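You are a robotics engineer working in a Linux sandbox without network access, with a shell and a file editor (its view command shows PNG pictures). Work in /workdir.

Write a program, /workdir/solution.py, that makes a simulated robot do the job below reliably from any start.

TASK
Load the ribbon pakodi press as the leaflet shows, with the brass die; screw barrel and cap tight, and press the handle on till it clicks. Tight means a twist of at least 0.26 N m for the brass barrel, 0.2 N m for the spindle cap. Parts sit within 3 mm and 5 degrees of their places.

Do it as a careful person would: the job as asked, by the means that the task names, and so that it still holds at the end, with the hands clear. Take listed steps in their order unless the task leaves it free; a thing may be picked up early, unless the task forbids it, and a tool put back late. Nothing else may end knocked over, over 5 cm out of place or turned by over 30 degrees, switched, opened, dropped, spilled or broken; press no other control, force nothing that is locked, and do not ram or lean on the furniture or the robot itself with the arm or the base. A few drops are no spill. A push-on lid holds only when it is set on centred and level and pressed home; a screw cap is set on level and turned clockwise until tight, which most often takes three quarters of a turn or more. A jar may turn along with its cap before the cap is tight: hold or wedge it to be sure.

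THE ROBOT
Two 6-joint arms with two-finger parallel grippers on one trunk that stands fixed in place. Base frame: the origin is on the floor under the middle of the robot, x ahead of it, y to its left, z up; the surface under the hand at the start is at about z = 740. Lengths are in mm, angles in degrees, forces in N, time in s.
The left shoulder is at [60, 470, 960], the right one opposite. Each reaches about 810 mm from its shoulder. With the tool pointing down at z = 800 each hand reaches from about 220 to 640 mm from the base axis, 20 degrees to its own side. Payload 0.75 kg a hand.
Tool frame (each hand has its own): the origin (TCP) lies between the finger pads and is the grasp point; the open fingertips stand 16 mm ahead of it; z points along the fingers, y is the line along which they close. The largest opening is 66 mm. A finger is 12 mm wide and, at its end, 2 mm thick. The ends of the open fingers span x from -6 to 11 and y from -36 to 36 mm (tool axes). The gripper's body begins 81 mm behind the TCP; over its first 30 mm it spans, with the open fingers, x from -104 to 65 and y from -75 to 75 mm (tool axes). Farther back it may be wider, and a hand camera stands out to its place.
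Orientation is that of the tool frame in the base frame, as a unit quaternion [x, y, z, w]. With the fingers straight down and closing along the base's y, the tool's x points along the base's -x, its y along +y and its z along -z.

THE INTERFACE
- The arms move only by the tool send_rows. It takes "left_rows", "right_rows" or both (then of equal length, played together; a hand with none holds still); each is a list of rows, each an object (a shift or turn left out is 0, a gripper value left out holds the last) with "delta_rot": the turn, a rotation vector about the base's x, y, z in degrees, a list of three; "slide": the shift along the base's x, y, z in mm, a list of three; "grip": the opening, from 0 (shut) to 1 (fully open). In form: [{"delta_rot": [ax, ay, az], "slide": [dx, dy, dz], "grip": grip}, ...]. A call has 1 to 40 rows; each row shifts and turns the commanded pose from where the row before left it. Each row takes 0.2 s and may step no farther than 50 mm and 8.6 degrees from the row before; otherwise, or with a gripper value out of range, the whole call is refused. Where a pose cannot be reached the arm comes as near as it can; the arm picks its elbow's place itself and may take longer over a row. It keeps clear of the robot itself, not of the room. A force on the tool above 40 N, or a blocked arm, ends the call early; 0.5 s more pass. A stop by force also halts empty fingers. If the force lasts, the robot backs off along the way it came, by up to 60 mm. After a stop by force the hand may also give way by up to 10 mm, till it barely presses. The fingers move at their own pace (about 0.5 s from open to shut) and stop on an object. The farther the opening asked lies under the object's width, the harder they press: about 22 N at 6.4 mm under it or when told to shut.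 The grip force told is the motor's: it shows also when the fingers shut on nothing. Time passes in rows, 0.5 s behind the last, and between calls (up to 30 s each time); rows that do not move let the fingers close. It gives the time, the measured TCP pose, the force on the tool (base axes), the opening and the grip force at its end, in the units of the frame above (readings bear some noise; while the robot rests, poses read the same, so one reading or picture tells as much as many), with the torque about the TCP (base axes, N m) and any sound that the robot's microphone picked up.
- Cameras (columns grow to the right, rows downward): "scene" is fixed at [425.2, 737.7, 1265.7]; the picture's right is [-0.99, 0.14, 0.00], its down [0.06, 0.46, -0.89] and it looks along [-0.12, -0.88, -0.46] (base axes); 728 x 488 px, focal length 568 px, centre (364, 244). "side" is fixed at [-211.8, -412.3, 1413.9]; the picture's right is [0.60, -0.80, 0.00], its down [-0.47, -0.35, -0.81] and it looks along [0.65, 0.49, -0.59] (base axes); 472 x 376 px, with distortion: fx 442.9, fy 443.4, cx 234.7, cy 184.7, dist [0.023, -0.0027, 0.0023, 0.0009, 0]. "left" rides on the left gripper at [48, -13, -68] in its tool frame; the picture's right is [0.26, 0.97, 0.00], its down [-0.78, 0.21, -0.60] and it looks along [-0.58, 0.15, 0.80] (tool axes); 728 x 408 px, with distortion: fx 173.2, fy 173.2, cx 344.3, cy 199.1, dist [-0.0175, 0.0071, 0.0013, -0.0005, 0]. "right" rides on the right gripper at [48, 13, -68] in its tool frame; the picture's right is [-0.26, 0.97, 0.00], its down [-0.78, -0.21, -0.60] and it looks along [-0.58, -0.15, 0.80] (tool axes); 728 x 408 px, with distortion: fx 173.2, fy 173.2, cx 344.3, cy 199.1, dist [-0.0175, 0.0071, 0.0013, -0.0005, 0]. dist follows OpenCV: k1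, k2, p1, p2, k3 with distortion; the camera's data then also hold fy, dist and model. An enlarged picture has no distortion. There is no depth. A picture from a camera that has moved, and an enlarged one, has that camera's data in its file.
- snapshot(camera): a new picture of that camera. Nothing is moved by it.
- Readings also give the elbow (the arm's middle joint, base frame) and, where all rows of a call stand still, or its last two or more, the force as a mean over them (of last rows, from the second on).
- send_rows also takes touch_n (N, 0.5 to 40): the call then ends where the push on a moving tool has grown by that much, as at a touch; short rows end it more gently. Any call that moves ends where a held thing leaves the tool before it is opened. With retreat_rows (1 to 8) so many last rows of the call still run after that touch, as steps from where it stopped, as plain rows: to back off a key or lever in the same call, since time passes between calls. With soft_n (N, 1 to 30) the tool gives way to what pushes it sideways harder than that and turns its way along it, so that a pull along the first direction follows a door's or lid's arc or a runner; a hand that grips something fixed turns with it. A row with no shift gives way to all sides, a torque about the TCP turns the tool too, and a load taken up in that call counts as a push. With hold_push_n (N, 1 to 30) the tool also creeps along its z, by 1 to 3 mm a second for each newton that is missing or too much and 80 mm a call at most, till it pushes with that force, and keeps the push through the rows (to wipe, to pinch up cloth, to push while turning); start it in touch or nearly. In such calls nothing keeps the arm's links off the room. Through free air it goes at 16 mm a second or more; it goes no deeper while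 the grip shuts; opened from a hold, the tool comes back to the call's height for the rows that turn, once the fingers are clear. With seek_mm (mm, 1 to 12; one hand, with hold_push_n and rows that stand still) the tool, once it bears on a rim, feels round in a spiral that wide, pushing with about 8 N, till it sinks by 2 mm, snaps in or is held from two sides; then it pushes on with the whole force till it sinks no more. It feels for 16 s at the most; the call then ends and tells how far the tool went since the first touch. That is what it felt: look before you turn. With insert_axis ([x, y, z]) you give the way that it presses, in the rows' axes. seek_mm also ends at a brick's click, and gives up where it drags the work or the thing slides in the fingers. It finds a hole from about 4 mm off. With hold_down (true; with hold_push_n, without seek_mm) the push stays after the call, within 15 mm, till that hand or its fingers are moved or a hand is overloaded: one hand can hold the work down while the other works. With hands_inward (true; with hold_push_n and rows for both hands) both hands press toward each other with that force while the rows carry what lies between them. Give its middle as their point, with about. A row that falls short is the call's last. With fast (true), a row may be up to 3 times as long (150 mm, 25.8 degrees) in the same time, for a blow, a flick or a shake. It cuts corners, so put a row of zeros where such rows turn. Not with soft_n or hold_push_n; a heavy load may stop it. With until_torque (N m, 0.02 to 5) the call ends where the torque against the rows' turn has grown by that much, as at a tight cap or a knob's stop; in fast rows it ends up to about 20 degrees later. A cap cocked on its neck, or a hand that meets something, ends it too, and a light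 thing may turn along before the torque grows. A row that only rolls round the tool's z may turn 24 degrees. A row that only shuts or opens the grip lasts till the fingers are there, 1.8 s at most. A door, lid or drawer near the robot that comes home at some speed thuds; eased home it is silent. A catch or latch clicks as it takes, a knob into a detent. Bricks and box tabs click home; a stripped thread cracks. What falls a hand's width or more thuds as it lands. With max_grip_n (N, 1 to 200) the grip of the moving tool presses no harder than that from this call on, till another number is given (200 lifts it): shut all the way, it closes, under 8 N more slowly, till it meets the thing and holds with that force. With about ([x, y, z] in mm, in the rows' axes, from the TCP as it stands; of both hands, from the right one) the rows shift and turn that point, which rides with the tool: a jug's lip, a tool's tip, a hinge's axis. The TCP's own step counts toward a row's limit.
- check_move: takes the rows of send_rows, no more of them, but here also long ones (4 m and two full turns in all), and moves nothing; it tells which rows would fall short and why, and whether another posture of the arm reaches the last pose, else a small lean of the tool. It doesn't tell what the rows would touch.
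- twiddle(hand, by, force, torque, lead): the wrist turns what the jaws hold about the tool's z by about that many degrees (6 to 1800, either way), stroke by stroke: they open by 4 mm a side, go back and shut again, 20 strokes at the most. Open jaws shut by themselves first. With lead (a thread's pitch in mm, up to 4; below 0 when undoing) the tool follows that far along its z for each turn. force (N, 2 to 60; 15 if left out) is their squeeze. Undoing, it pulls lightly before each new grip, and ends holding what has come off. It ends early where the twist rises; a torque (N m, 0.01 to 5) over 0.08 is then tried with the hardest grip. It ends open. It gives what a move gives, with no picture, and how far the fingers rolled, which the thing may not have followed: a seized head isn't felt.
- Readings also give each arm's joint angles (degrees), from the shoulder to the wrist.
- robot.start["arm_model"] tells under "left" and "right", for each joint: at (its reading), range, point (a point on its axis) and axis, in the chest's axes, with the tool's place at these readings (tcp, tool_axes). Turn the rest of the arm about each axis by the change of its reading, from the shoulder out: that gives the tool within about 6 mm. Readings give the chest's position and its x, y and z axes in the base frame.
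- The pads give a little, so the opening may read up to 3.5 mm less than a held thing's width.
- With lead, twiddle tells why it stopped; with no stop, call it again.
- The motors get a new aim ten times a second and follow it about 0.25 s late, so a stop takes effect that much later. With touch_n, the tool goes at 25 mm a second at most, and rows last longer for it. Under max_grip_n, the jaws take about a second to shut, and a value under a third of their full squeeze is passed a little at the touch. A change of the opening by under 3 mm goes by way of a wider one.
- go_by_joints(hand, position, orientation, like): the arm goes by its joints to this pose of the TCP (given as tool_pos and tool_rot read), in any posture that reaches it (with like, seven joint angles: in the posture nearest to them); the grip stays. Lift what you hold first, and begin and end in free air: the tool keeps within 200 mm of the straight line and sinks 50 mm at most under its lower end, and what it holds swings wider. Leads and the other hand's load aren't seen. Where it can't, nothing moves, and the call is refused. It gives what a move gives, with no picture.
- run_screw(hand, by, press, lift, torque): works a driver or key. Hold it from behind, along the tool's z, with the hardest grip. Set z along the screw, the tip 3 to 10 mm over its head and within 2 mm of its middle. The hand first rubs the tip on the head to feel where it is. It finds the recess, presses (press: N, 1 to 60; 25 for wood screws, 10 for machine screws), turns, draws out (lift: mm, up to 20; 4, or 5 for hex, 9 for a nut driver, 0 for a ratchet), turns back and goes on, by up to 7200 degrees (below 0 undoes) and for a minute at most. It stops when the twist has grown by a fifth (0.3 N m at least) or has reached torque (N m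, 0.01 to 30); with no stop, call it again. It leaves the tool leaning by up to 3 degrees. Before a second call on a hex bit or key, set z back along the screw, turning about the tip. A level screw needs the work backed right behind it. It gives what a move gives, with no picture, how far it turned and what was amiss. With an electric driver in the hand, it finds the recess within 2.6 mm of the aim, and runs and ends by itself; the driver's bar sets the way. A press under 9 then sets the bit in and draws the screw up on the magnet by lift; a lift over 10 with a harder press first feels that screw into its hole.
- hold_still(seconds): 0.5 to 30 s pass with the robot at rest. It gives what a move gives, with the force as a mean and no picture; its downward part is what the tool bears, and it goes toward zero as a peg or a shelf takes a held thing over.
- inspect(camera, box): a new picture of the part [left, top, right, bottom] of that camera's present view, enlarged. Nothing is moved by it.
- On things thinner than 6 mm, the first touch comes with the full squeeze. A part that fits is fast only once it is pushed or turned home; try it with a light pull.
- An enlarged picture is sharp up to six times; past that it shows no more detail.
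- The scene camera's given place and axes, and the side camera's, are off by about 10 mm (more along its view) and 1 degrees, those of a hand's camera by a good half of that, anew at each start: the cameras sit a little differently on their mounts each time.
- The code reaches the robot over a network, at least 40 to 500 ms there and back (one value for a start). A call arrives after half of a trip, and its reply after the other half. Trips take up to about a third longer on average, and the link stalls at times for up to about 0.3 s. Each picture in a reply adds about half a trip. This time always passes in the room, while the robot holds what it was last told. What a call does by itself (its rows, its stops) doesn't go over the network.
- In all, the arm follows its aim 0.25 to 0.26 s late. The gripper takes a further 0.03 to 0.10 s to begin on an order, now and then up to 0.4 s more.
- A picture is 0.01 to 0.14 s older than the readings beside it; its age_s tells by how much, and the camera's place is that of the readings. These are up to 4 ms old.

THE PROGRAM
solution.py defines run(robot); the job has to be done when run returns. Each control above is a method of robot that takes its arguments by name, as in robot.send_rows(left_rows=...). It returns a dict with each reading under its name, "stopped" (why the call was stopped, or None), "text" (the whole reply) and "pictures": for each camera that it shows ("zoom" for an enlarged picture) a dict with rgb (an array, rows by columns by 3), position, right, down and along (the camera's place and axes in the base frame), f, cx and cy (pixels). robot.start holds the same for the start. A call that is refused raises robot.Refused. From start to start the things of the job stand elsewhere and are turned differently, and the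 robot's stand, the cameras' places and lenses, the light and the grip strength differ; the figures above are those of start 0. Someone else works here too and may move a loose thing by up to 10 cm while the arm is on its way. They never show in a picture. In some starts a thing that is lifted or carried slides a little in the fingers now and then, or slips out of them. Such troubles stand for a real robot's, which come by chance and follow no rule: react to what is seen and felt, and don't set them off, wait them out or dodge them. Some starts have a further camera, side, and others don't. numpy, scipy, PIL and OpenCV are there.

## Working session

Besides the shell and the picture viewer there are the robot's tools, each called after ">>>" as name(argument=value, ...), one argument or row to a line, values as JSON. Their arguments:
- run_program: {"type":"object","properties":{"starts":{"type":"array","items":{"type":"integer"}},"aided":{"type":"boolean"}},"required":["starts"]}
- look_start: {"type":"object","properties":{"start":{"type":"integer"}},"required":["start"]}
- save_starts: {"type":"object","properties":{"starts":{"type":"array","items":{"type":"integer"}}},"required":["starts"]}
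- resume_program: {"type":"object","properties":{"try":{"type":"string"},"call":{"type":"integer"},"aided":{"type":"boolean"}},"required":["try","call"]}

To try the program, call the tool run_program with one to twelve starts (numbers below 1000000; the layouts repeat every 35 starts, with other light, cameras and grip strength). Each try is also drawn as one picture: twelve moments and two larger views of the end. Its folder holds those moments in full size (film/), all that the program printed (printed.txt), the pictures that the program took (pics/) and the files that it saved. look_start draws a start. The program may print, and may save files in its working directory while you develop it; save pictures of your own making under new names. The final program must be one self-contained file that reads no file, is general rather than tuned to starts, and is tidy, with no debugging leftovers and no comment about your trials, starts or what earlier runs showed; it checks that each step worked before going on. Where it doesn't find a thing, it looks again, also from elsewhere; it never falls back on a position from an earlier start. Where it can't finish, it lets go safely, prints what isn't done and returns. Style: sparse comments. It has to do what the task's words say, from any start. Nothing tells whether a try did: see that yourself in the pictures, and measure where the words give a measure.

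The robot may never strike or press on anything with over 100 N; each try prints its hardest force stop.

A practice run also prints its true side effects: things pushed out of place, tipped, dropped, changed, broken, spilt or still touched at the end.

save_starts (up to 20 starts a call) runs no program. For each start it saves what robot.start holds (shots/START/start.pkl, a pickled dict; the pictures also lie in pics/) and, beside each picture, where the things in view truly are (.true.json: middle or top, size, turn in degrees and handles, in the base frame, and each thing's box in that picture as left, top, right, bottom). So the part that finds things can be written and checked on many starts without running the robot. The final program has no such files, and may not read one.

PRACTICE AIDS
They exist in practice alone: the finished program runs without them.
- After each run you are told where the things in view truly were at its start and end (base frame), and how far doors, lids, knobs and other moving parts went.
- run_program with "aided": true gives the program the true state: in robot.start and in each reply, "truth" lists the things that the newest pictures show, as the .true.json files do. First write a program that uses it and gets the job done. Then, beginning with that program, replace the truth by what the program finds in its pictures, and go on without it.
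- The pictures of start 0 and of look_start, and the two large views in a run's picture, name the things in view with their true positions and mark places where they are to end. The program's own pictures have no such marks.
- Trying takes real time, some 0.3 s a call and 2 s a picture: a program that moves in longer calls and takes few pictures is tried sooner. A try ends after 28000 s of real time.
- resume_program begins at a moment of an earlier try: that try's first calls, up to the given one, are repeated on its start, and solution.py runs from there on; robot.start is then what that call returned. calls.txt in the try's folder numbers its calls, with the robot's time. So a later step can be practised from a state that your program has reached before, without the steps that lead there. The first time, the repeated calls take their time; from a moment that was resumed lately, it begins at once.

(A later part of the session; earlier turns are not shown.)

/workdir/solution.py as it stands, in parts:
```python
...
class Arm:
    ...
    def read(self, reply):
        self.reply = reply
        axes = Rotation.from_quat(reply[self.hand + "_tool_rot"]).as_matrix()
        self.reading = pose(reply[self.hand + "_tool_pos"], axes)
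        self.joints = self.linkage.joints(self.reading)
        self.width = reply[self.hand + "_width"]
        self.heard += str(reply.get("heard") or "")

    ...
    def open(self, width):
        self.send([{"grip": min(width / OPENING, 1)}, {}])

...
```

>>> run_program(
  starts=[395,396,397,398,399,400,401,402,403,404,405,406],
)

```text
start 395: the program ran to its end; ended at 783 s after 642 calls; force stops 0; side effects: none; picture: runs/065_start395/film.png
truly, at the start (base frame, mm): press stand middle [444.0, -91.0, 791.0], turned 4.0 degrees; slotted die middle [329.0, 293.0, 768.0], turned -95.0 degrees; dough roll middle [364.0, 424.0, 773.0], turned 82.0 degrees; brass piston middle [296.0, -30.0, 753.0], turned 149.0 degrees; brass barrel middle [366.0, 61.0, 785.0], turned -31.0 degrees; spindle cap middle [447.0, -312.0, 792.0], turned -123.0 degrees; cross handle middle [295.0, -290.0, 753.0], turned -41.0 degrees; sev die middle [322.0, 207.0, 768.0], turned -95.0 degrees; die rest middle [325.0, 250.0, 753.0], turned -95.0 degrees; steel saucer middle [470.0, 310.0, 746.0], turned -90.0 degrees
truly, at the end (base frame, mm): press stand middle [444.0, -90.0, 791.0], turned 4.0 degrees; slotted die middle [446.0, -113.0, 830.0], turned -2.0 degrees; dough roll middle [447.0, -111.0, 865.0], turned 115.0 degrees; brass piston middle [447.0, -112.0, 911.0], turned 119.0 degrees; brass barrel middle [446.0, -112.0, 877.0], turned -86.0 degrees; spindle cap middle [446.0, -112.0, 962.0], turned 22.0 degrees; cross handle middle [446.0, -112.0, 1013.0], turned -173.0 degrees; steel saucer middle [470.0, 310.0, 746.0], turned -90.0 degrees; die rest middle [325.0, 250.0, 753.0], turned -95.0 degrees; sev die middle [322.0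, 207.0, 768.0], turned -95.0 degrees
The press is loaded.

start 396: the program ran to its end; ended at 1020 s after 773 calls; force stops 0; side effects: none; picture: runs/065_start396/film.png
truly, at the start (base frame, mm): press stand middle [428.0, -103.0, 791.0], turned -153.0 degrees; slotted die middle [339.0, 213.0, 768.0], turned -70.0 degrees; dough roll middle [622.0, 279.0, 773.0], turned 94.0 degrees; brass piston middle [344.0, -451.0, 753.0], turned -92.0 degrees; brass barrel middle [568.0, 82.0, 785.0], turned 32.0 degrees; spindle cap middle [309.0, -330.0, 792.0], turned 2.0 degrees; cross handle middle [474.0, -334.0, 753.0], turned 158.0 degrees; dal tin middle [620.0, 750.0, 763.0], turned -90.0 degrees; carrier frame middle [655.0, 930.0, 850.0], turned -90.0 degrees; empty tin middle [660.0, 610.0, 763.0], turned -90.0 degrees; pickle cup middle [740.0, 815.0, 753.0], turned -90.0 degrees; leaflet middle [746.0, -220.0, 873.0], turned -74.0 degrees; sev die middle [368.0, 132.0, 768.0], turned -70.0 degrees
truly, at the end (base frame, mm): press stand middle [424.0, -101.0, 791.0], turned -157.0 degrees; slotted die middle [415.0, -81.0, 830.0], turned 23.0 degrees; dough roll middle [416.0, -81.0, 865.0], turned 27.0 degrees; brass piston middle [415.0, -82.0, 911.0], turned -4.0 degrees; brass barrel middle [415.0, -81.0, 877.0], turned -34.0 degrees; spindle cap middle [415.0, -81.0, 962.0], turned -111.0 degrees; cross handle middle [415.0, -81.0, 1013.0], turned -156.0 degrees; steel saucer middle [520.0, 210.0, 746.0], turned -90.0 degrees; die rest middle [353.0, 172.0, 753.0], turned -70.0 degrees; sev die middle [368.0, 132.0, 768.0], turned -70.0 degrees; empty tin middle [660.0, 610.0, 763.0], turned -90.0 degrees
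Fitting the spindle cap: the spindle cap is not seen in the hand.
The press is loaded.

start 397: the program ran to its end; ended at 1160 s after 842 calls; force stops 0; side effects: none; picture: runs/065_start397/film.png
truly, at the start (base frame, mm): press stand middle [501.0, -43.0, 791.0], turned -17.0 degrees; slotted die middle [367.0, 217.0, 768.0], turned -104.0 degrees; dough roll middle [493.0, 106.0, 773.0], turned 69.0 degrees; brass piston middle [632.0, -224.0, 753.0], turned 64.0 degrees; brass barrel middle [635.0, 402.0, 785.0], turned -79.0 degrees; spindle cap middle [488.0, -234.0, 792.0], turned -107.0 degrees; cross handle middle [372.0, -275.0, 753.0], turned 127.0 degrees; sev die middle [346.0, 134.0, 768.0], turned -104.0 degrees; die rest middle [356.0, 175.0, 753.0], turned -104.0 degrees; steel saucer middle [520.0, 310.0, 746.0], turned -90.0 degrees
truly, at the end (base frame, mm): press stand middle [505.0, -43.0, 791.0], turned -21.0 degrees; slotted die middle [497.0, -65.0, 830.0], turned -26.0 degrees; dough roll middle [498.0, -63.0, 865.0], turned 113.0 degrees; brass piston middle [498.0, -63.0, 911.0], turned -9.0 degrees; brass barrel middle [497.0, -63.0, 877.0], turned -102.0 degrees; spindle cap middle [497.0, -63.0, 962.0], turned -80.0 degrees; cross handle middle [497.0, -63.0, 1013.0], turned 159.0 degrees; steel saucer middle [520.0, 310.0, 746.0], turned -90.0 degrees; die rest middle [356.0, 175.0, 753.0], turned -104.0 degrees; sev die middle [346.0, 134.0, 768.0], turned -104.0 degrees
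Fitting the piston: the piston is not where it was.
The press is loaded.

start 398: the program ran to its end; ended at 1008 s after 782 calls; force stops 0; side effects: none; picture: runs/065_start398/film.png
truly, at the start (base frame, mm): press stand middle [427.0, 31.0, 791.0], turned -150.0 degrees; slotted die middle [342.0, 371.0, 768.0], turned -100.0 degrees; dough roll middle [566.0, 279.0, 773.0], turned -152.0 degrees; brass piston middle [534.0, -225.0, 753.0], turned -88.0 degrees; brass barrel middle [460.0, 241.0, 785.0], turned 30.0 degrees; spindle cap middle [393.0, -292.0, 792.0], turned -117.0 degrees; cross handle middle [371.0, -179.0, 753.0], turned -142.0 degrees; sev die middle [328.0, 286.0, 768.0], turned -100.0 degrees; die rest middle [335.0, 328.0, 753.0], turned -100.0 degrees; steel saucer middle [470.0, 360.0, 746.0], turned -90.0 degrees
truly, at the end (base frame, mm): press stand middle [427.0, 31.0, 791.0], turned -151.0 degrees; slotted die middle [416.0, 49.0, 830.0], turned 90.0 degrees; dough roll middle [417.0, 51.0, 865.0], turned -79.0 degrees; brass piston middle [417.0, 50.0, 911.0], turned -80.0 degrees; brass barrel middle [416.0, 50.0, 877.0], turned -130.0 degrees; spindle cap middle [416.0, 50.0, 962.0], turned 176.0 degrees; cross handle middle [416.0, 50.0, 1013.0], turned -87.0 degrees; sev die middle [328.0, 286.0, 768.0], turned -100.0 degrees; steel saucer middle [470.0, 360.0, 746.0], turned -90.0 degrees; die rest middle [335.0, 328.0, 753.0], turned -100.0 degrees
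The press is loaded.

start 399: the program ran to its end; ended at 1050 s after 942 calls; force stops 0; side effects: none; picture: runs/065_start399/film.png
truly, at the start (base frame, mm): press stand middle [595.0, 1.0, 791.0], turned -82.0 degrees; slotted die middle [378.0, 252.0, 768.0], turned -83.0 degrees; dough roll middle [409.0, 340.0, 773.0], turned -57.0 degrees; brass piston middle [373.0, -16.0, 753.0], turned 161.0 degrees; brass barrel middle [514.0, 185.0, 785.0], turned 23.0 degrees; spindle cap middle [647.0, -212.0, 792.0], turned 175.0 degrees; cross handle middle [566.0, -334.0, 753.0], turned -126.0 degrees; sev die middle [388.0, 167.0, 768.0], turned -83.0 degrees; die rest middle [383.0, 209.0, 753.0], turned -83.0 degrees; steel saucer middle [570.0, 310.0, 746.0], turned -90.0 degrees
truly, at the end (base frame, mm): press stand middle [590.0, -4.0, 791.0], turned -91.0 degrees; slotted die middle [569.0, -2.0, 830.0], turned -152.0 degrees; dough roll middle [569.0, -3.0, 865.0], turned -149.0 degrees; brass piston middle [569.0, -3.0, 911.0], turned 94.0 degrees; brass barrel middle [568.0, -3.0, 877.0], turned 32.0 degrees; spindle cap middle [568.0, -3.0, 962.0], turned -136.0 degrees; cross handle middle [568.0, -3.0, 1013.0], turned -152.0 degrees; die rest middle [383.0, 209.0, 753.0], turned -83.0 degrees; steel saucer middle [570.0, 310.0, 746.0], turned -90.0 degrees; sev die middle [388.0, 167.0, 768.0], turned -83.0 degrees
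The press is loaded.

start 400: the program ran to its end; ended at 982 s after 662 calls; force stops 0; side effects: none; picture: runs/065_start400/film.png
truly, at the start (base frame, mm): press stand middle [331.0, 58.0, 791.0], turned -78.0 degrees; slotted die middle [282.0, 312.0, 768.0], turned -91.0 degrees; dough roll middle [450.0, 259.0, 773.0], turned 56.0 degrees; brass piston middle [517.0, -94.0, 753.0], turned -88.0 degrees; brass barrel middle [373.0, 255.0, 785.0], turned 85.0 degrees; spindle cap middle [325.0, -171.0, 792.0], turned 14.0 degrees; cross handle middle [343.0, -298.0, 753.0], turned -57.0 degrees; sev die middle [280.0, 226.0, 768.0], turned -91.0 degrees; die rest middle [281.0, 269.0, 753.0], turned -91.0 degrees; steel saucer middle [420.0, 360.0, 746.0], turned -90.0 degrees; leaflet middle [690.0, 40.0, 873.0], turned -99.0 degrees
truly, at the end (base frame, mm): press stand middle [331.0, 58.0, 791.0], turned -79.0 degrees; slotted die middle [311.0, 53.0, 830.0], turned 43.0 degrees; dough roll middle [310.0, 54.0, 865.0], turned -108.0 degrees; brass piston middle [310.0, 53.0, 911.0], turned -71.0 degrees; brass barrel middle [310.0, 54.0, 877.0], turned 48.0 degrees; spindle cap middle [310.0, 54.0, 962.0], turned 36.0 degrees; cross handle middle [310.0, 54.0, 1013.0], turned 41.0 degrees; steel saucer middle [420.0, 360.0, 746.0], turned -90.0 degrees; die rest middle [281.0, 269.0, 753.0], turned -91.0 degrees; sev die middle [280.0, 226.0, 768.0], turned -91.0 degrees
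The press is loaded.

start 401: the program ran to its end; ended at 940 s after 739 calls; force stops 0; side effects: none; picture: runs/065_start401/film.png
truly, at the start (base frame, mm): press stand middle [334.0, -140.0, 791.0], turned -122.0 degrees; slotted die middle [277.0, 234.0, 768.0], turned -92.0 degrees; dough roll middle [327.0, 325.0, 773.0], turned 30.0 degrees; brass piston middle [499.0, -414.0, 753.0], turned 16.0 degrees; brass barrel middle [365.0, 92.0, 785.0], turned -70.0 degrees; spindle cap middle [351.0, -317.0, 792.0], turned 99.0 degrees; cross handle middle [245.0, -368.0, 753.0], turned 21.0 degrees; sev die middle [273.0, 148.0, 768.0], turned -92.0 degrees; die rest middle [275.0, 191.0, 753.0], turned -92.0 degrees; steel saucer middle [420.0, 210.0, 746.0], turned -90.0 degrees; leaflet middle [678.0, -91.0, 873.0], turned -92.0 degrees
truly, at the end (base frame, mm): press stand middle [331.0, -141.0, 791.0], turned -124.0 degrees; slotted die middle [313.0, -128.0, 830.0], turned -64.0 degrees; dough roll middle [314.0, -129.0, 865.0], turned -94.0 degrees; brass piston middle [314.0, -129.0, 911.0], turned -64.0 degrees; brass barrel middle [313.0, -128.0, 877.0], turned -158.0 degrees; spindle cap middle [313.0, -128.0, 962.0], turned -55.0 degrees; cross handle middle [313.0, -128.0, 1013.0], turned 117.0 degrees; steel saucer middle [420.0, 210.0, 746.0], turned -90.0 degrees; empty tin middle [560.0, 610.0, 763.0], turned -90.0 degrees; die rest middle [275.0, 191.0, 753.0], turned -92.0 degrees; sev die middle [273.0, 148.0, 768.0], turned -92.0 degrees
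The press is loaded.

start 402: the program ran to its end; ended at 824 s after 690 calls; force stops 0; side effects: none; picture: runs/065_start402/film.png
truly, at the start (base frame, mm): press stand middle [351.0, -32.0, 791.0], turned 47.0 degrees; slotted die middle [356.0, 286.0, 768.0], turned -87.0 degrees; dough roll middle [636.0, 316.0, 773.0], turned -3.0 degrees; brass piston middle [515.0, -55.0, 753.0], turned 24.0 degrees; brass barrel middle [537.0, 33.0, 785.0], turned -22.0 degrees; spindle cap middle [448.0, -275.0, 792.0], turned 157.0 degrees; cross handle middle [374.0, -237.0, 753.0], turned -95.0 degrees; sev die middle [360.0, 200.0, 768.0], turned -87.0 degrees; die rest middle [358.0, 243.0, 753.0], turned -87.0 degrees; steel saucer middle [520.0, 310.0, 746.0], turned -90.0 degrees
truly, at the end (base frame, mm): press stand middle [351.0, -31.0, 791.0], turned 48.0 degrees; slotted die middle [368.0, -45.0, 830.0], turned -73.0 degrees; dough roll middle [366.0, -46.0, 865.0], turned -48.0 degrees; brass piston middle [367.0, -47.0, 911.0], turned 47.0 degrees; brass barrel middle [367.0, -46.0, 877.0], turned 18.0 degrees; spindle cap middle [367.0, -46.0, 962.0], turned 150.0 degrees; cross handle middle [367.0, -46.0, 1013.0], turned 112.0 degrees; steel saucer middle [520.0, 310.0, 746.0], turned -90.0 degrees; die rest middle [358.0, 243.0, 753.0], turned -87.0 degrees; sev die middle [360.0, 200.0, 768.0], turned -87.0 degrees
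The press is loaded.

start 403: the program ran to its end; ended at 1018 s after 821 calls; force stops 0; side effects: none; picture: runs/065_start403/film.png
truly, at the start (base frame, mm): press stand middle [514.0, -74.0, 791.0], turned -88.0 degrees; slotted die middle [376.0, 257.0, 768.0], turned -93.0 degrees; dough roll middle [463.0, 106.0, 773.0], turned -103.0 degrees; brass piston middle [622.0, -268.0, 753.0], turned 55.0 degrees; brass barrel middle [572.0, 103.0, 785.0], turned 165.0 degrees; spindle cap middle [346.0, -66.0, 792.0], turned 177.0 degrees; cross handle middle [402.0, -250.0, 753.0], turned -92.0 degrees; sev die middle [372.0, 171.0, 768.0], turned -93.0 degrees; die rest middle [374.0, 214.0, 753.0], turned -93.0 degrees; steel saucer middle [520.0, 260.0, 746.0], turned -90.0 degrees
truly, at the end (base frame, mm): press stand middle [516.0, -74.0, 791.0], turned -88.0 degrees; slotted die middle [493.0, -75.0, 830.0], turned -88.0 degrees; dough roll middle [495.0, -76.0, 865.0], turned -179.0 degrees; brass piston middle [494.0, -75.0, 911.0], turned 161.0 degrees; brass barrel middle [494.0, -75.0, 877.0], turned 168.0 degrees; spindle cap middle [494.0, -75.0, 962.0], turned -172.0 degrees; cross handle middle [494.0, -75.0, 1013.0], turned -85.0 degrees; die rest middle [374.0, 214.0, 753.0], turned -93.0 degrees; steel saucer middle [520.0, 260.0, 746.0], turned -90.0 degrees; sev die middle [372.0, 171.0, 768.0], turned -93.0 degrees
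Fitting the handle: the right arm was stopped: stopped in row 7 (right hand): the held thing left the tool; the commanded pose is now the measured one.
The press is loaded.

start 404: the program ran to its end; ended at 1009 s after 679 calls; force stops 0; side effects: none; picture: runs/065_start404/film.png
truly, at the start (base frame, mm): press stand middle [373.0, 29.0, 791.0], turned 82.0 degrees; slotted die middle [283.0, 390.0, 768.0], turned -105.0 degrees; dough roll middle [435.0, 529.0, 773.0], turned 138.0 degrees; brass piston middle [274.0, -224.0, 753.0], turned 87.0 degrees; brass barrel middle [219.0, 197.0, 785.0], turned -171.0 degrees; spindle cap middle [225.0, 74.0, 792.0], turned -132.0 degrees; cross handle middle [259.0, -130.0, 753.0], turned 166.0 degrees; sev die middle [260.0, 307.0, 768.0], turned -105.0 degrees; die rest middle [272.0, 348.0, 753.0], turned -105.0 degrees; leaflet middle [615.0, 21.0, 873.0], turned -99.0 degrees; steel saucer middle [420.0, 410.0, 746.0], turned -90.0 degrees
truly, at the end (base frame, mm): press stand middle [374.0, 29.0, 791.0], turned 82.0 degrees; slotted die middle [397.0, 25.0, 830.0], turned 21.0 degrees; dough roll middle [396.0, 26.0, 865.0], turned 93.0 degrees; brass piston middle [396.0, 25.0, 911.0], turned 20.0 degrees; brass barrel middle [396.0, 26.0, 877.0], turned -1.0 degrees; spindle cap middle [396.0, 26.0, 962.0], turned 107.0 degrees; cross handle middle [396.0, 26.0, 1013.0], turned 22.0 degrees; steel saucer middle [420.0, 410.0, 746.0], turned -90.0 degrees; sev die middle [260.0, 307.0, 768.0], turned -105.0 degrees; die rest middle [272.0, 348.0, 753.0], turned -105.0 degrees
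Fitting the spindle cap: the spindle cap is not where it was.
The press is loaded.

start 405: the program ran to its end; ended at 1263 s after 922 calls; force stops 0; side effects: none; picture: runs/065_start405/film.png
truly, at the start (base frame, mm): press stand middle [360.0, 8.0, 791.0], turned 53.0 degrees; slotted die middle [355.0, 297.0, 768.0], turned -89.0 degrees; dough roll middle [424.0, 383.0, 773.0], turned -115.0 degrees; brass piston middle [544.0, 138.0, 753.0], turned 93.0 degrees; brass barrel middle [582.0, -20.0, 785.0], turned 165.0 degrees; spindle cap middle [403.0, -166.0, 792.0], turned 95.0 degrees; cross handle middle [578.0, -304.0, 753.0], turned 46.0 degrees; sev die middle [356.0, 211.0, 768.0], turned -89.0 degrees; die rest middle [356.0, 254.0, 753.0], turned -89.0 degrees; steel saucer middle [520.0, 310.0, 746.0], turned -90.0 degrees
truly, at the end (base frame, mm): press stand middle [360.0, 8.0, 791.0], turned 53.0 degrees; slotted die middle [379.0, -5.0, 830.0], turned -7.0 degrees; dough roll middle [378.0, -4.0, 865.0], turned -138.0 degrees; brass piston middle [378.0, -5.0, 911.0], turned 66.0 degrees; brass barrel middle [378.0, -5.0, 877.0], turned 125.0 degrees; spindle cap middle [378.0, -5.0, 962.0], turned -11.0 degrees; cross handle middle [378.0, -5.0, 1013.0], turned -7.0 degrees; die rest middle [356.0, 254.0, 753.0], turned -89.0 degrees; steel saucer middle [520.0, 310.0, 746.0], turned -90.0 degrees; sev die middle [356.0, 211.0, 768.0], turned -89.0 degrees
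Fitting the barrel: the right arm was stopped: stopped in row 8 (right hand): the held thing left the tool; the commanded pose is now the measured one.
Fitting the handle: the handle is not where it was.
The press is loaded.

start 406: the program ran to its end; ended at 1091 s after 703 calls; force stops 0; side effects: none; picture: runs/065_start406/film.png
truly, at the start (base frame, mm): press stand middle [477.0, -43.0, 791.0], turned -12.0 degrees; slotted die middle [296.0, 202.0, 768.0], turned -60.0 degrees; dough roll middle [479.0, 231.0, 773.0], turned -165.0 degrees; brass piston middle [279.0, -120.0, 753.0], turned 94.0 degrees; brass barrel middle [517.0, 150.0, 785.0], turned -39.0 degrees; spindle cap middle [349.0, -268.0, 792.0], turned 68.0 degrees; cross handle middle [449.0, -222.0, 753.0], turned 78.0 degrees; sev die middle [340.0, 128.0, 768.0], turned -60.0 degrees; die rest middle [318.0, 165.0, 753.0], turned -60.0 degrees; steel saucer middle [470.0, 310.0, 746.0], turned -90.0 degrees
truly, at the end (base frame, mm): press stand middle [476.0, -43.0, 791.0], turned -15.0 degrees; slotted die middle [471.0, -63.0, 830.0], turned -20.0 degrees; dough roll middle [471.0, -65.0, 865.0], turned 105.0 degrees; brass piston middle [470.0, -64.0, 911.0], turned 54.0 degrees; brass barrel middle [470.0, -64.0, 877.0], turned -163.0 degrees; spindle cap middle [470.0, -64.0, 962.0], turned -37.0 degrees; cross handle middle [470.0, -64.0, 1013.0], turned -15.0 degrees; steel saucer middle [470.0, 310.0, 746.0], turned -90.0 degrees; die rest middle [318.0, 165.0, 753.0], turned -60.0 degrees; sev die middle [340.0, 128.0, 768.0], turned -60.0 degrees
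The press is loaded.
```

```bash
cd /workdir && cmp solution.py dev/final_v064.py && echo same && wc -l solution.py && python -c "import ast;ast.parse(open('solution.py').read());print('parses')" && grep -nE "open\(|truth|pickle|imwrite|np\.save|np\.load|\.save\(" solution.py; echo '--- comments'; grep -nE "#" solution.py | head -80; ls runs | tail -14
```

```text
same
1616 solution.py
parses
626:    def open(self, width):
672:            self.open(width)
1279:        arm.open(hold.width + WIDE)
1285:            arm.open(hold.width + NARROW)
1303:        arm.open(max(self.hold.width, arm.width) + NARROW)
1505:            arm.open(OPENING)
--- comments
20:LEVEL = 7.0  # a part that is seen to tilt less than this stands upright
27:# ---------------------------------------------------------------- geometry
92:# ---------------------------------------------------------------- shapes
189:# ---------------------------------------------------------------- the press
194:    tilts: tuple          # turns about its y at which it rests; negative ones look like one of the others
195:    tip: float            # from how far off it falls into such a rest
206:    bulk: list            # upright cylinders (x, y, radius, top) that hold it
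208:    waist: float = 0      # height at which it is gripped to be fitted
209:    width: float = 0      # its width there
210:    pad: float = 0        # how far ahead of the TCP the fingers meet it
211:    mouth: float = 0      # height over the stand's feet of the rim or tip that it goes onto
212:    seat: float = 0       # height over the stand's feet of its underside when it is home
213:    dip: float = 0        # how far below the mouth it is let go
214:    twist: float = 0      # N m that count as tight
215:    reach: float = 700    # how far out a shoulder is strong enough to lift it
281:# ---------------------------------------------------------------- pictures
442:# ---------------------------------------------------------------- arms
516:        self.lead = np.zeros(6)   # share of its friction by which each joint's aim runs ahead
694:# ---------------------------------------------------------------- finding things
715:    palest = min(0.3 * np.median(green[table]), np.median(green[table]) - 0.13)  # glare washes the green out
811:# ---------------------------------------------------------------- planning
816:PLATFORM = (172, 835)  # front edge and top of the robot's own stand
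817:WIDE, NARROW = 22, 9   # how much wider than a part the fingers open
818:HOPELESS = 50          # a hold that costs more is not tried
938:# ---------------------------------------------------------------- the bench
940:CRUISE = TABLE + 340  # height at which an empty hand clears everything
948:        self.places = {}     # frames of the stand and of the parts that are not fitted yet
950:        self.fallen = set()  # parts that need not be upright
951:        self.blocked = []    # spots where a part could not be lowered to the table
952:        self.bearing = 0.0   # about where the die's slots and the handle's bar are to point
1072:                thirds = round(azimuth_of(inv(stand) @ self.places[STAND]) / 120)  # the legs look alike
1195:# ---------------------------------------------------------------- the job
1199:EMPTY = 1.5  # fingers that are shut farther than this hold nothing
1205:        self.part = None      # the part being fitted
1206:        self.hold = None      # how it is, or was last, held
1207:        self.held = None      # its frame in the tool frame while it is in the hand
1208:        self.yaw = 0.0        # how it was turned when last seen in the hand
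1209:        self.entered = False  # whether it has gone into or onto the press
1227:    # Taking and setting down
1370:    # Fitting
1402:        low[:2, 3] -= 0.3 * push * goal[:2, 2]  # a leaning wrist gives way forward under the push
1425:                if part is DOUGH:  # the bore is too wide to centre it, and hides most of it
1540:    # Getting over troubles
064_start393
064_start394
065_start395
065_start396
065_start397
065_start398
065_start399
065_start400
065_start401
065_start402
065_start403
065_start404
065_start405
065_start406
```

View /workdir/runs/065_start405/film.png

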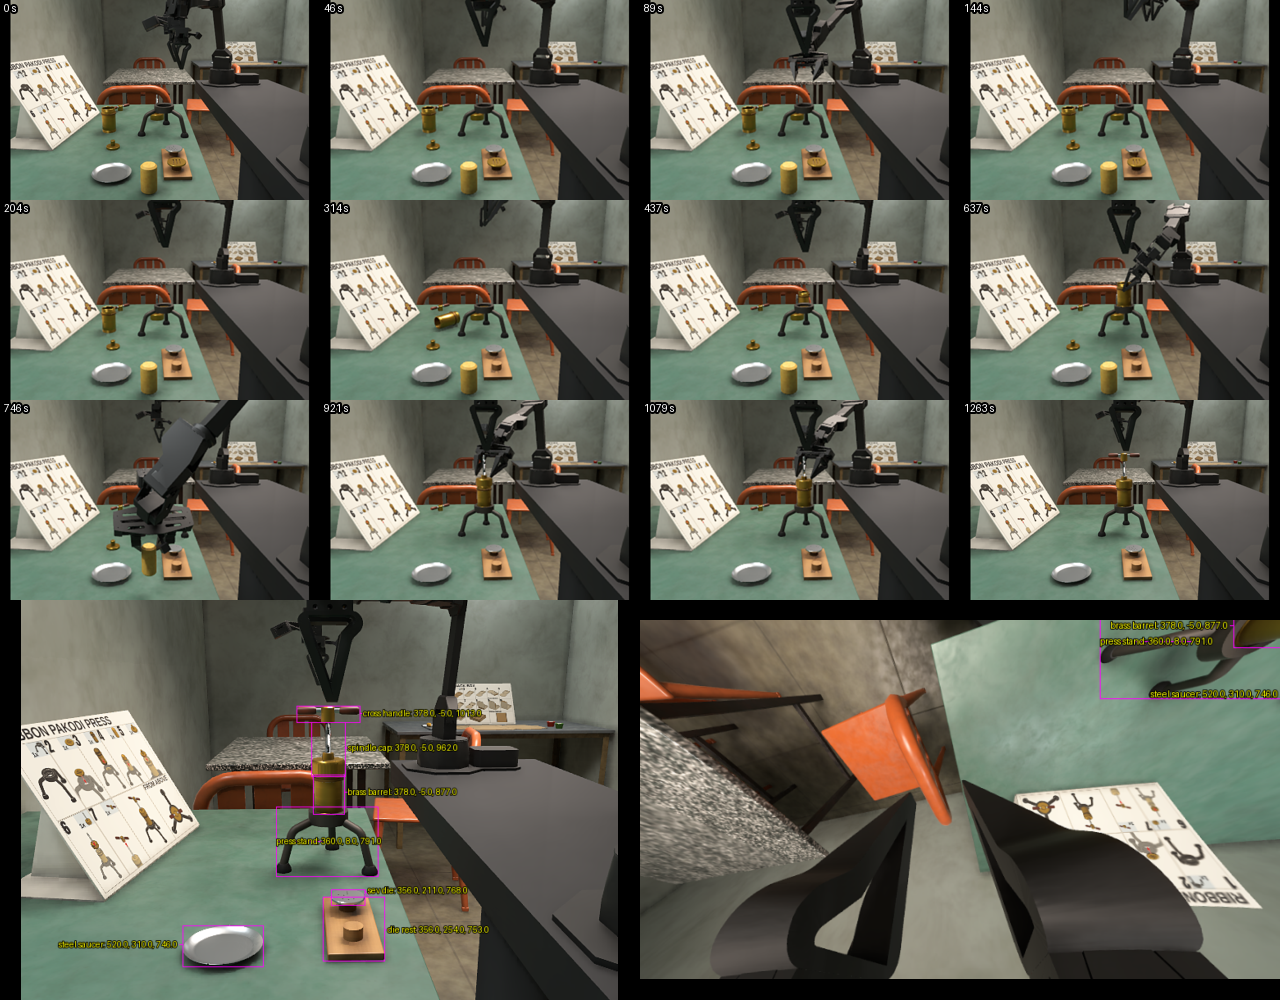

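```bash
cd /workdir && cat runs/065_start396/printed.txt; ls runs/065_start396; wc -l runs/065_start396/calls.txt; ls runs/065_start396/pics | grep png | tr '\n' ' '; echo; sed -n 1195,1616p solution.py
```

```text
Fitting the spindle cap: the spindle cap is not seen in the hand.
The press is loaded.
calls.txt
film
film.png
pics
printed.txt
solution.py
773 runs/065_start396/calls.txt
000_left.png 000_right.png 000_scene.png 000_side.png 010_zoom.png 012_zoom.png 014_zoom.png 017_zoom.png 019_zoom.png 021_zoom.png 026_left.png 027_zoom.png 028_zoom.png 030_zoom.png 031_zoom.png 032_zoom.png 033_zoom.png 034_zoom.png 035_zoom.png 036_zoom.png 037_zoom.png 038_zoom.png 039_zoom.png 040_zoom.png 041_zoom.png 043_zoom.png 044_right.png 047_left.png 048_right.png 055_zoom.png 059_zoom.png 061_zoom.png 064_zoom.png 069_zoom.png 073_zoom.png 076_zoom.png 079_zoom.png 087_zoom.png 094_left.png 095_zoom.png 096_zoom.png 097_zoom.png 098_zoom.png 099_zoom.png 100_zoom.png 101_zoom.png 103_zoom.png 104_zoom.png 105_zoom.png 106_right.png 107_zoom.png 108_zoom.png 109_zoom.png 110_zoom.png 111_zoom.png 112_zoom.png 114_zoom.png 115_zoom.png 116_zoom.png 117_zoom.png 118_zoom.png 119_zoom.png 123_left.png 124_zoom.png 125_zoom.png 126_zoom.png 127_zoom.png 128_zoom.png 129_zoom.png 130_zoom.png 131_zoom.png 132_zoom.png 133_zoom.png 134_zoom.png 135_right.png 145_zoom.png 149_zoom.png 154_zoom.png 157_zoom.png 161_zoom.png 162_zoom.png 163_zoom.png 164_zoom.png 167_zoom.png 168_zoom.png 173_zoom.png 177_zoom.png 179_zoom.png 185_zoom.png 189_zoom.png 194_zoom.png 195_zoom.png 196_zoom.png 197_zoom.png 200_zoom.png 201_zoom.png 207_zoom.png 208_zoom.png 210_zoom.png 211_zoom.png 214_zoom.png 219_zoom.png 220_zoom.png 229_zoom.png 230_zoom.png 240_zoom.png 241_zoom.png 250_zoom.png 251_zoom.png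 259_zoom.png 260_zoom.png 270_zoom.png 271_zoom.png 280_zoom.png 281_zoom.png 289_zoom.png 290_zoom.png 306_zoom.png 307_zoom.png 323_zoom.png 324_zoom.png 339_zoom.png 340_zoom.png 356_zoom.png 357_zoom.png 373_zoom.png 374_zoom.png 381_zoom.png 382_zoom.png 394_zoom.png 395_zoom.png 401_zoom.png 404_zoom.png 407_zoom.png 411_zoom.png 416_zoom.png 417_zoom.png 418_zoom.png 419_zoom.png 422_zoom.png 423_zoom.png 426_zoom.png 427_zoom.png 432_zoom.png 437_zoom.png 442_zoom.png 448_zoom.png 450_zoom.png 453_zoom.png 456_zoom.png 460_zoom.png 461_zoom.png 462_zoom.png 463_zoom.png 465_zoom.png 466_zoom.png 473_zoom.png 477_zoom.png 479_zoom.png 483_zoom.png 486_zoom.png 487_zoom.png 488_zoom.png 491_zoom.png 492_zoom.png 493_zoom.png 494_zoom.png 495_zoom.png 496_zoom.png 497_zoom.png 498_zoom.png 500_zoom.png 501_zoom.png 502_zoom.png 503_zoom.png 506_zoom.png 507_zoom.png 508_zoom.png 512_zoom.png 513_zoom.png 514_zoom.png 515_zoom.png 518_zoom.png 519_zoom.png 520_zoom.png 524_zoom.png 525_zoom.png 526_zoom.png 528_zoom.png 545_left.png 546_zoom.png 547_zoom.png 548_zoom.png 549_zoom.png 550_zoom.png 551_right.png 554_left.png 555_right.png 563_left.png 564_zoom.png 565_zoom.png 566_zoom.png 567_zoom.png 568_zoom.png 569_zoom.png 570_zoom.png 571_zoom.png 572_right.png 573_zoom.png 574_zoom.png 575_zoom.png 576_zoom.png 577_zoom.png 578_zoom.png 579_zoom.png 580_zoom.png 581_zoom.png 582_zoom.png 583_zoom.png 586_left.png 587_right.png 596_zoom.png 597_zoom.png 598_zoom.png 602_zoom.png 603_zoom.png 604_zoom.png 608_zoom.png 609_zoom.png 610_zoom.png 613_zoom.png 614_zoom.png 615_zoom.png 619_zoom.png 620_zoom.png 621_zoom.png 622_zoom.png 624_zoom.png 625_zoom.png 628_zoom.png 632_zoom.png 633_zoom.png 641_zoom.png 642_zoom.png 651_zoom.png 652_zoom.png 660_zoom.png 661_zoom.png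 670_zoom.png 671_zoom.png 683_zoom.png 684_zoom.png 692_zoom.png 693_zoom.png 702_zoom.png 703_zoom.png 712_zoom.png 713_zoom.png 721_zoom.png 722_zoom.png 732_zoom.png 733_zoom.png 742_zoom.png 743_zoom.png 758_zoom.png 759_zoom.png 774_zoom.png 775_zoom.png 785_zoom.png 786_zoom.png 795_zoom.png 796_zoom.png 802_zoom.png 804_zoom.png 806_zoom.png 809_zoom.png 812_zoom.png 813_zoom.png 814_zoom.png 815_zoom.png 818_zoom.png 819_zoom.png 823_zoom.png 828_zoom.png 
# ---------------------------------------------------------------- the job

ATTEMPTS = 8
STROKES = 70
EMPTY = 1.5  # fingers that are shut farther than this hold nothing


class Job(Bench):
    def __init__(self, robot):
        super().__init__(robot)
        self.part = None      # the part being fitted
        self.hold = None      # how it is, or was last, held
        self.held = None      # its frame in the tool frame while it is in the hand
        self.yaw = 0.0        # how it was turned when last seen in the hand
        self.entered = False  # whether it has gone into or onto the press

    def prepare(self):
        for arm in self.arms:
            arm.move(shifted(arm.tool, 40 * unit((arm.linkage.shoulder - arm.tool[:3, 3]) * (1, 1, 0))))
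        self.park()
        for arm in self.arms:
            arm.find_mount()
        for _ in range(4):
            try:
                self.find_press(doubt=12)
                self.calibrate()
                self.find_parts()
                return self.choose_bearing()
            except Trouble as trouble:
                print(f"Getting ready: {trouble}.")
        raise Trouble("the press could not be located")

    # Taking and setting down

    def locate(self, spread):
        """Looks again at the part where it rests."""
        part, arm, place = self.part, self.hold.arm, self.places[self.part]
        frame, score = arm.see(part.shape, place, spread, 3 if part in self.fallen else (0.7, 0.7, 4), [self.press()])
        score -= 0.2 * (abs((frame - place)[2, 3]) > 5 + spread)
        if score < 0.45 and part in self.fallen:
            tilts = [tilt * rot(yaw * Z) @ X for tilt in (10, 20, 32) for yaw in range(0, 360, 45)]
            propped = [shifted(turned(place, tilt, apply(place, part.shape.middle)), rise * Z)
                       for tilt in tilts for rise in range(-12, 25, 6)]
            other, match = arm.search(part.shape, propped, 2 * spread, [self.press()])
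            frame, score = best_fit([(frame, score), (other, match - 0.1)])
        if score < 0.3:
            raise Trouble(f"the {part.name} is not where it was")
        self.places[part] = righted(frame, part.waist, LEVEL)

    def feel(self):
        """Looks at the part in the hand; gives its frame."""
        part, arm = self.part, self.hold.arm
        if arm.width < EMPTY:
            raise Trouble(f"the {part.name} has slipped out")
        share = max(arm.width / part.width, 0.7) if part is DOUGH else 1
        squash = inv(self.held) @ np.diag([1, share, 1, 1]) @ self.held
        guess, screens = arm.tool @ self.held @ squash, [self.press()]
        frame, score = arm.see(part.shape, guess, 2, 4, screens)
        if score < 0.42:
            pinch = apply(arm.tool, part.pad * Z)
            slipped = [turned(shifted(guess, slide * Z), angle * arm.tool[:3, 1], pinch)
                       for slide in np.arange(9, -0.6 * part.height, -3) for angle in range(-72, 73, 8)]
            frame, score = best_fit([(frame, score), arm.search(part.shape, slipped, 5, screens)])
        if score < 0.3:
            raise Trouble(f"the {part.name} is not seen in the hand")
        self.held, self.yaw = inv(arm.tool) @ frame @ inv(squash), azimuth_of(frame)
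        return arm.tool @ self.held

    def gripping(self):
        arm, squash = self.hold.arm, 5 if self.part is DOUGH else 1.5
        return abs(arm.width + squash - self.hold.width) < 5 and arm.reply[arm.hand + "_gripper_force"] > 0.8

    def grab(self, hold):
        part, arm, self.hold = self.part, hold.arm, hold
        grip = inv(righted(self.places[part], part.waist)) @ hold.tool

        def over(rise):
            tool = righted(self.places[part], part.waist) @ grip
            floor = part.lowest(self.places[part])
            if floor < TABLE + 18:
                rise += max(floor - 2 - lowest_tip(tool, hold.width), 0)
            return shifted(tool, rise * way_out(tool))

        self.park(self.other(arm))
        arm.open(hold.width + WIDE)
        arm.travel(over(50), self.ceiling() + 10)
        self.locate(7)
        arm.settle(over(24), within=1.5)
        self.locate(2)
        if part in self.fallen or abs(hold.tool[2, 1]) > 0.1:
            arm.open(hold.width + NARROW)
        arm.settle(over(0), 8)
        self.locate(1.5)
        if norm((over(0) - arm.tool)[:3, 3]) > 1.2:
            arm.settle(over(0), 8)
        arm.shut(5 if part is DOUGH else 200)
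        if not self.gripping():
            raise Trouble(f"the fingers missed the {part.name}")
        self.held = shifted(inv(arm.tool) @ self.places[part], (inv(over(0)) @ arm.tool)[1, 3] * Y)

    def pick(self, hold):
        self.grab(hold)
        hold.arm.settle(shifted(hold.arm.goal, 50 * Z), 10, 8)
        self.feel()

    def release(self, rise):
        arm, self.held = self.hold.arm, None
        arm.relax()
        arm.open(max(self.hold.width, arm.width) + NARROW)
        clear = shifted(arm.tool, rise * way_out(arm.tool))
        arm.move(arm.lifted(clear, clear[2, 3]), 15)

    def set_down(self, tool, axis):
        """Sets the held part on the table with its axis that way, and with the hand about at that frame.
        If the hand is stopped short of the table, the part is put elsewhere."""
        part, arm, obstacles = self.part, self.hold.arm, self.obstacles(self.part)

        def over(frame, rise):
            return shifted(frame, (TABLE + rise - part.lowest(frame @ self.held)) * Z)

        def corrected():
            frame = tool @ self.held
            turn, shares = swing(frame[:3, 2], axis), np.linspace(0, 1, 9)
            tools = np.array([over(turned(tool, share * turn, apply(frame, part.shape.middle)), 0) for share in shares])
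            return tools[np.argmin(strain(arm, tools, arm.width + NARROW, 50, obstacles) - shares * norm(turn) / 10)]

        arm.travel(over(corrected(), 50), self.ceiling(part) + 60)
        with suppress(Trouble):
            for rise in (50, 40):
                self.feel()
                arm.settle(over(corrected(), rise), 15, 4)
        tool = corrected()
        for rise in (38, 28, 18, 9, 2, -4):
            if not arm.move(over(tool, rise), 4, free=False) or (arm.tool - arm.goal)[2, 3] > 7:
                break
        frame = arm.tool @ self.held
        if part.lowest(frame) > TABLE + 12 and self.gripping() and len(self.blocked) < 3:
            self.blocked.append(apply(frame, part.shape.middle))
            return self.put_away()
        self.places[part] = frame
        self.fallen.add(part)
        self.release(50)

    def put_away(self):
        """Sets the held part down on the handiest free spot, as nearly upright as it can."""
        part, arm = self.part, self.hold.arm
        axes, options = rot(np.outer(YAWS, Z)) @ self.hold.tool[:3, :3], []
        for spot, room in self.free_spots(part):
            tools = pose(np.tile(spot + part.waist * Z, (len(YAWS), 1)), axes)
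            cost = strain(arm, tools, OPENING, 50, self.obstacles(part)) + burden(arm, part, tools)
            options += zip(cost + np.exp((55 - room) / 10) + abs(spot[1]) / 3000, tools)
        if not options:
            raise Trouble("no free spot is seen on the table")
        self.set_down(min(options, key=lambda option: option[0])[1], Z)

    def fetch(self):
        """Picks the part up so that it can be fitted, if need be after moving it or standing it up."""
        part = self.part
        for moves in range(7):
            hold = self.direct_way(part) if part in self.places and not moves else None
            if not hold or hold.cost > 0.9 and part not in self.fallen:
                self.find_parts()
                if part not in self.places:
                    raise Trouble(f"the {part.name} was not found")
                hold = self.direct_way(part)
            first, place = self.way_round(part) if hold.cost > 0.9 else (hold, None)
            if min(hold.cost, first.cost) > HOPELESS:
                break
            if hold.cost <= first.cost + 0.3 * moves:
                return self.pick(hold)
            tool = place @ inv(self.places[part]) @ first.tool
            self.pick(first)
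            self.set_down(tool, place[:3, 2])
        raise Trouble(f"the {part.name} cannot be brought into a fit hold")

    # Fitting

    def align(self, gap, spread, within):
        """Brings the held part upright and over the press's axis, gap mm above where it enters."""
        part, arm = self.part, self.hold.arm
        for enough in within * np.linspace(1, 2, 8):
            held = self.feel() if gap > 0 else arm.tool @ self.held
            if tilt_of(self.hold.tool @ self.held) > 15:
                raise Trouble(f"the {part.name} has turned in the fingers")
            stand, score = arm.see(self.press_shape(), self.places[STAND], spread, 0.5, [(part.shape, held)],
                                   above=part.mouth - (110 if part is HANDLE else 30))
            if score < 0.25 or abs(stand[2, 3] - TABLE) > 8:
                raise Trouble("the press is not where it was")
            self.places[STAND] = righted(stand, part.mouth)
            way = (self.on_press(part.mouth + gap) - held)[:3, 3]
            goal = shifted(turned(arm.tool, swing(held[:3, 2], Z) * (tilt_of(held) > 0.7), held[:3, 3]), way)
            if norm(way * (1, 1, 0.3)) < enough and tilt_of(held) < 1 + within:
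                break
            arm.settle(goal, 10, within)
            spread = 2
        return goal

    def lower(self, goal):
        """Lowers the aligned part from 4 mm over the mouth, feeling round for the way in if it lands on the rim."""
        part, arm = self.part, self.hold.arm
        low = shifted(goal, -(7 + min(part.dip, 6)) * Z)
        arm.move(low, 3, free=False)
        if (goal - arm.tool)[2, 3] < 6.5:
            spiral = [shifted(low, min(0.3 * step, 2) * rot(45 * step * Z) @ X) for step in range(1, 15)]
            arm.follow(spiral + [low], free=False)
            low[:2, 3] = arm.tool[:2, 3]
        push = 3 if part in (DOUGH, PISTON) else 9
        low[:2, 3] -= 0.3 * push * goal[:2, 2]  # a leaning wrist gives way forward under the push
        low[2, 3] = goal[2, 3] - 4 - part.dip - push
        if part.dip < 12 or (goal - arm.tool)[2, 3] > 6.5:
            arm.move(low, 3, free=False)

    def insert(self):
        """Takes the held part to the press and lowers it as far as it goes while held."""
        part, arm, lean = self.part, self.hold.arm, self.hold.lean
        turns, costs = self.turns_to_fit(arm, part, lean, arm.tool @ self.held, azimuth_of(arm.tool))
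        axes = leaning(azimuth_of(arm.tool) + turns[costs.argmin()], lean)
        hang = axes @ self.held[:3, 3]
        arm.travel(pose(self.on_press(part.mouth + 22)[:3, 3] - hang, axes), self.ceiling(part) - hang[2])
        self.align(16, 6, 4)
        arm.heard = ""
        if part.dip < 0:
            self.align(-part.dip, 2, 0.8)
            return
        for _ in range(4):
            self.lower(self.align(4, 2, 0.8))
            in_full_view = self.held
            held = arm.tool @ self.held if part is PISTON else self.feel()
            depth = (self.on_press(part.mouth) - held)[2, 3]
            if depth > 0.65 * part.dip and tilt_of(held) < 3.5:
                if part is DOUGH:  # the bore is too wide to centre it, and hides most of it
                    if norm((self.held - in_full_view)[:3, 3]) < 4:
                        self.held = in_full_view
                    self.align(-part.dip, 2, 0.7)
                return
            arm.relax()
            arm.move(shifted(arm.tool, (depth + 9) * Z), 3, free=False)
        raise Trouble(f"the {part.name} does not go in")

    def see_on_press(self, height, spread=3, tilt=3):
        """Looks for the part on the press, at about that height; gives its frame and the match."""
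        part = self.part
        screens = [(self.press_shape() if part in (DOUGH, PISTON) else STAND.shape, self.places[STAND])]
        guess = pose(self.on_press(height)[:3, 3], rot(self.yaw * Z))
        return self.hold.arm.see(part.shape, guess, spread, tilt, screens, part.height - 10 if part is DOUGH else -1)

    def overlook(self):
        """Takes an empty hand to where it sees into the press."""
        part, last = self.part, self.hold.arm
        above = self.on_press(max(part.mouth + 60, part.seat + part.height + 45))[:3, 3]
        holds = []
        for arm in self.arms:
            for lean in (15, 30, 40, 50):
                tools = pose(np.tile(above, (len(AZIMUTHS), 1)), leaning(AZIMUTHS, lean))
                cost = np.exp(-arm.ease(tools) / 9) + abs(wrap(AZIMUTHS - azimuth_of(arm.tool))) / 300
                cost += abs(lean - 30) / 15 + (arm is not last)
                holds.append(Hold(arm, tools[cost.argmin()], part.width, cost.min()))
        self.hold = min(holds, key=lambda hold: hold.cost)
        arm = self.hold.arm
        self.park(self.other(arm))
        arm.travel(arm.lifted(self.hold.tool, above[2]), above[2] - 15)

    def check_seat(self):
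        part = self.part
        self.overlook()
        frame, score = self.see_on_press(part.seat)
        if score < 0.25 or norm((frame - self.on_press(part.seat))[:3, 3]) > 5 or tilt_of(frame) > 5:
            raise Trouble(f"the {part.name} is not seen in its seat")

    def drop_in(self):
        if self.held is not None:
            self.release(30)
        self.check_seat()

    def follow_press(self, foot):
        """Looks at the part on its thread and at the stand under it; gives its height above its seat."""
        part, arm = self.part, self.hold.arm
        self.places[STAND][:2, 3] = foot[:2]
        frame, score = self.see_on_press(foot[2] - self.places[STAND][2, 3], 3, 1)
        if score < 0.25 or tilt_of(frame) > 4:
            raise Trouble(f"the {part.name} is not seen on its thread")
        self.places[part], self.places[STAND][:2, 3] = frame, frame[:2, 3]
        stand, score = arm.see(self.press_shape(), self.places[STAND], 2, (0.5, 0.5, 6), [(part.shape, frame)])
        if score > 0.25:
            self.places[STAND] = righted(stand, part.mouth)
        return (frame - self.on_press(part.seat))[2, 3]

    def stroke(self, foot, sweep, step, push, limit):
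        """Turns the held part clockwise, pushing it so far, till the twist passes the limit; gives the twists."""
        arm = self.hold.arm
        start, twists = arm.tool, []
        ends = np.linspace(0, sweep, int(np.ceil(sweep / step)) + 1)
        for a, b in zip(ends, ends[1:]):
            angles = np.linspace(a, b, int((b - a) / 6) + 2)
            frames = [shifted(turned(start, -angle * Z, foot), push) for angle in angles]
            went = arm.follow(frames[1:] if a else frames, free=False, rest=0)
            twists.append(arm.reply[arm.hand + "_moment"][2])
            if twists[-1] > limit or not went:
                break
        return twists

    def screw(self):
        """Turns the part stroke by stroke till, at its seat, it has twice withstood the twist asked."""
        part, arm, lean = self.part, self.hold.arm, self.hold.lean
        rise, home = 24 if part is CAP else 0, (arm.tool @ self.held)[:3, 3]
        least, most = free_arc(arm, strain_by_azimuth(arm, part, home, lean, rise, self.around_press(part), False))
        idle, tight = [0.1] * 3, 0
        for _ in range(STROKES):
            foot, self.held = (arm.tool @ self.held)[:3, 3], None
            arm.relax()
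            arm.open(OPENING)
            first = (least + most) / 2 + 10 if tight else most
            azimuth = first + wrap(azimuth_of(arm.tool) - first)
            arm.follow([grasp(part, foot + rise * Z, a, lean) for a in np.r_[azimuth, np.linspace(azimuth, first, 13)]])
            proud = self.follow_press(foot)
            if tight >= 2:
                break
            foot = righted(self.places[part], part.waist)[:3, 3]
            arm.settle(grasp(part, foot, first, lean), 12, 1.5)
            arm.shut(200)
            self.held = inv(arm.tool) @ pose(foot)
            push = np.r_[np.clip(0.3 * (home - foot)[:2], -3, 3), -4]
            needed = np.median(idle) + part.twist
            if tight:
                twists = self.stroke(foot, 20, 4, push, needed + 0.2)
            else:
                twists = self.stroke(foot, most - least, 10 if proud < 1.5 else 45, push, needed + 0.1)
            if max(twists) > needed and proud < 2:
                tight += 1 if max(twists) > needed + 0.1 else 0.5
            elif not tight:
                idle += twists
        self.release(50)
        if tight < 2 or proud > 2:
            raise Trouble(f"the {part.name} does not get tight")

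    def press_on(self):
        arm = self.hold.arm
        for _ in range(4):
            if "snap" in arm.heard or "click" in arm.heard:
                break
            arm.move(shifted(arm.goal, -5 * Z), 3, free=False)
        else:
            raise Trouble("the handle did not click")
        self.drop_in()

    # Getting over troubles

    def find_on_press(self):
        """Whether the part is seen on the press, in its place or not."""
        part = self.part
        self.overlook()
        frame, score = best_fit([self.see_on_press(height, 7, 10) for height in (part.seat, part.mouth - 3)])
        if score < 0.33:
            return False
        self.places[part], way = frame, (frame - self.on_press(part.mouth))[:3, 3]
        self.entered = tilt_of(frame) < 4 and norm(way[:2]) < 5 and -way[2] > 0.65 * abs(part.dip)
        return True

    def empty_hand(self):
        """Lets go of the part where that is safe, and gets the hand clear."""
        if not self.hold:
            return
        arm = self.hold.arm
        arm.relax()
        arm.wait_for_fingers()
        if self.held is not None and not self.entered and arm.width > EMPTY:
            self.put_away()
        else:
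            self.release(50)

    def recover(self):
        """Frees the hand and finds out anew where the press and the parts are."""
        self.empty_hand()
        self.fallen.add(self.part)
        entered, self.entered = self.entered, False
        if entered and self.find_on_press():
            return
        self.park()
        self.find_press()
        self.find_parts()
        if self.part not in self.places and self.hold:
            self.find_on_press()

    def fit_part(self, part):
        self.part, self.entered = part, False
        finish = self.screw if part.twist else self.press_on if part is HANDLE else self.drop_in
        for attempt in range(ATTEMPTS):
            try:
                if attempt:
                    self.recover()
                if not self.entered:
                    self.fetch()
                    self.insert()
                    self.entered = True
                elif part.twist or part is HANDLE:
                    self.grab(self.direct_way(part))
                finish()
            except (Trouble, ValueError) as trouble:
                print(f"Fitting the {part.name}: {trouble}.")
            else:
                del self.places[part]
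                self.fitted.append(part)
                self.hold = None
                return
        raise Trouble(f"the {part.name} could not be fitted")


def run(robot):
    job = Job(robot)

    def load():
        job.prepare()
        for part in ORDER:
            job.fit_part(part)

    for step in (load, job.empty_hand, job.park):
        try:
            step()
        except (Trouble, ValueError, robot.Refused) as trouble:
            print(f"Gave up: {trouble}.")
    missing = [part.name for part in ORDER if part not in job.fitted]
    print(f"Not fitted: {', '.join(missing)}." if missing else "The press is loaded.")
```

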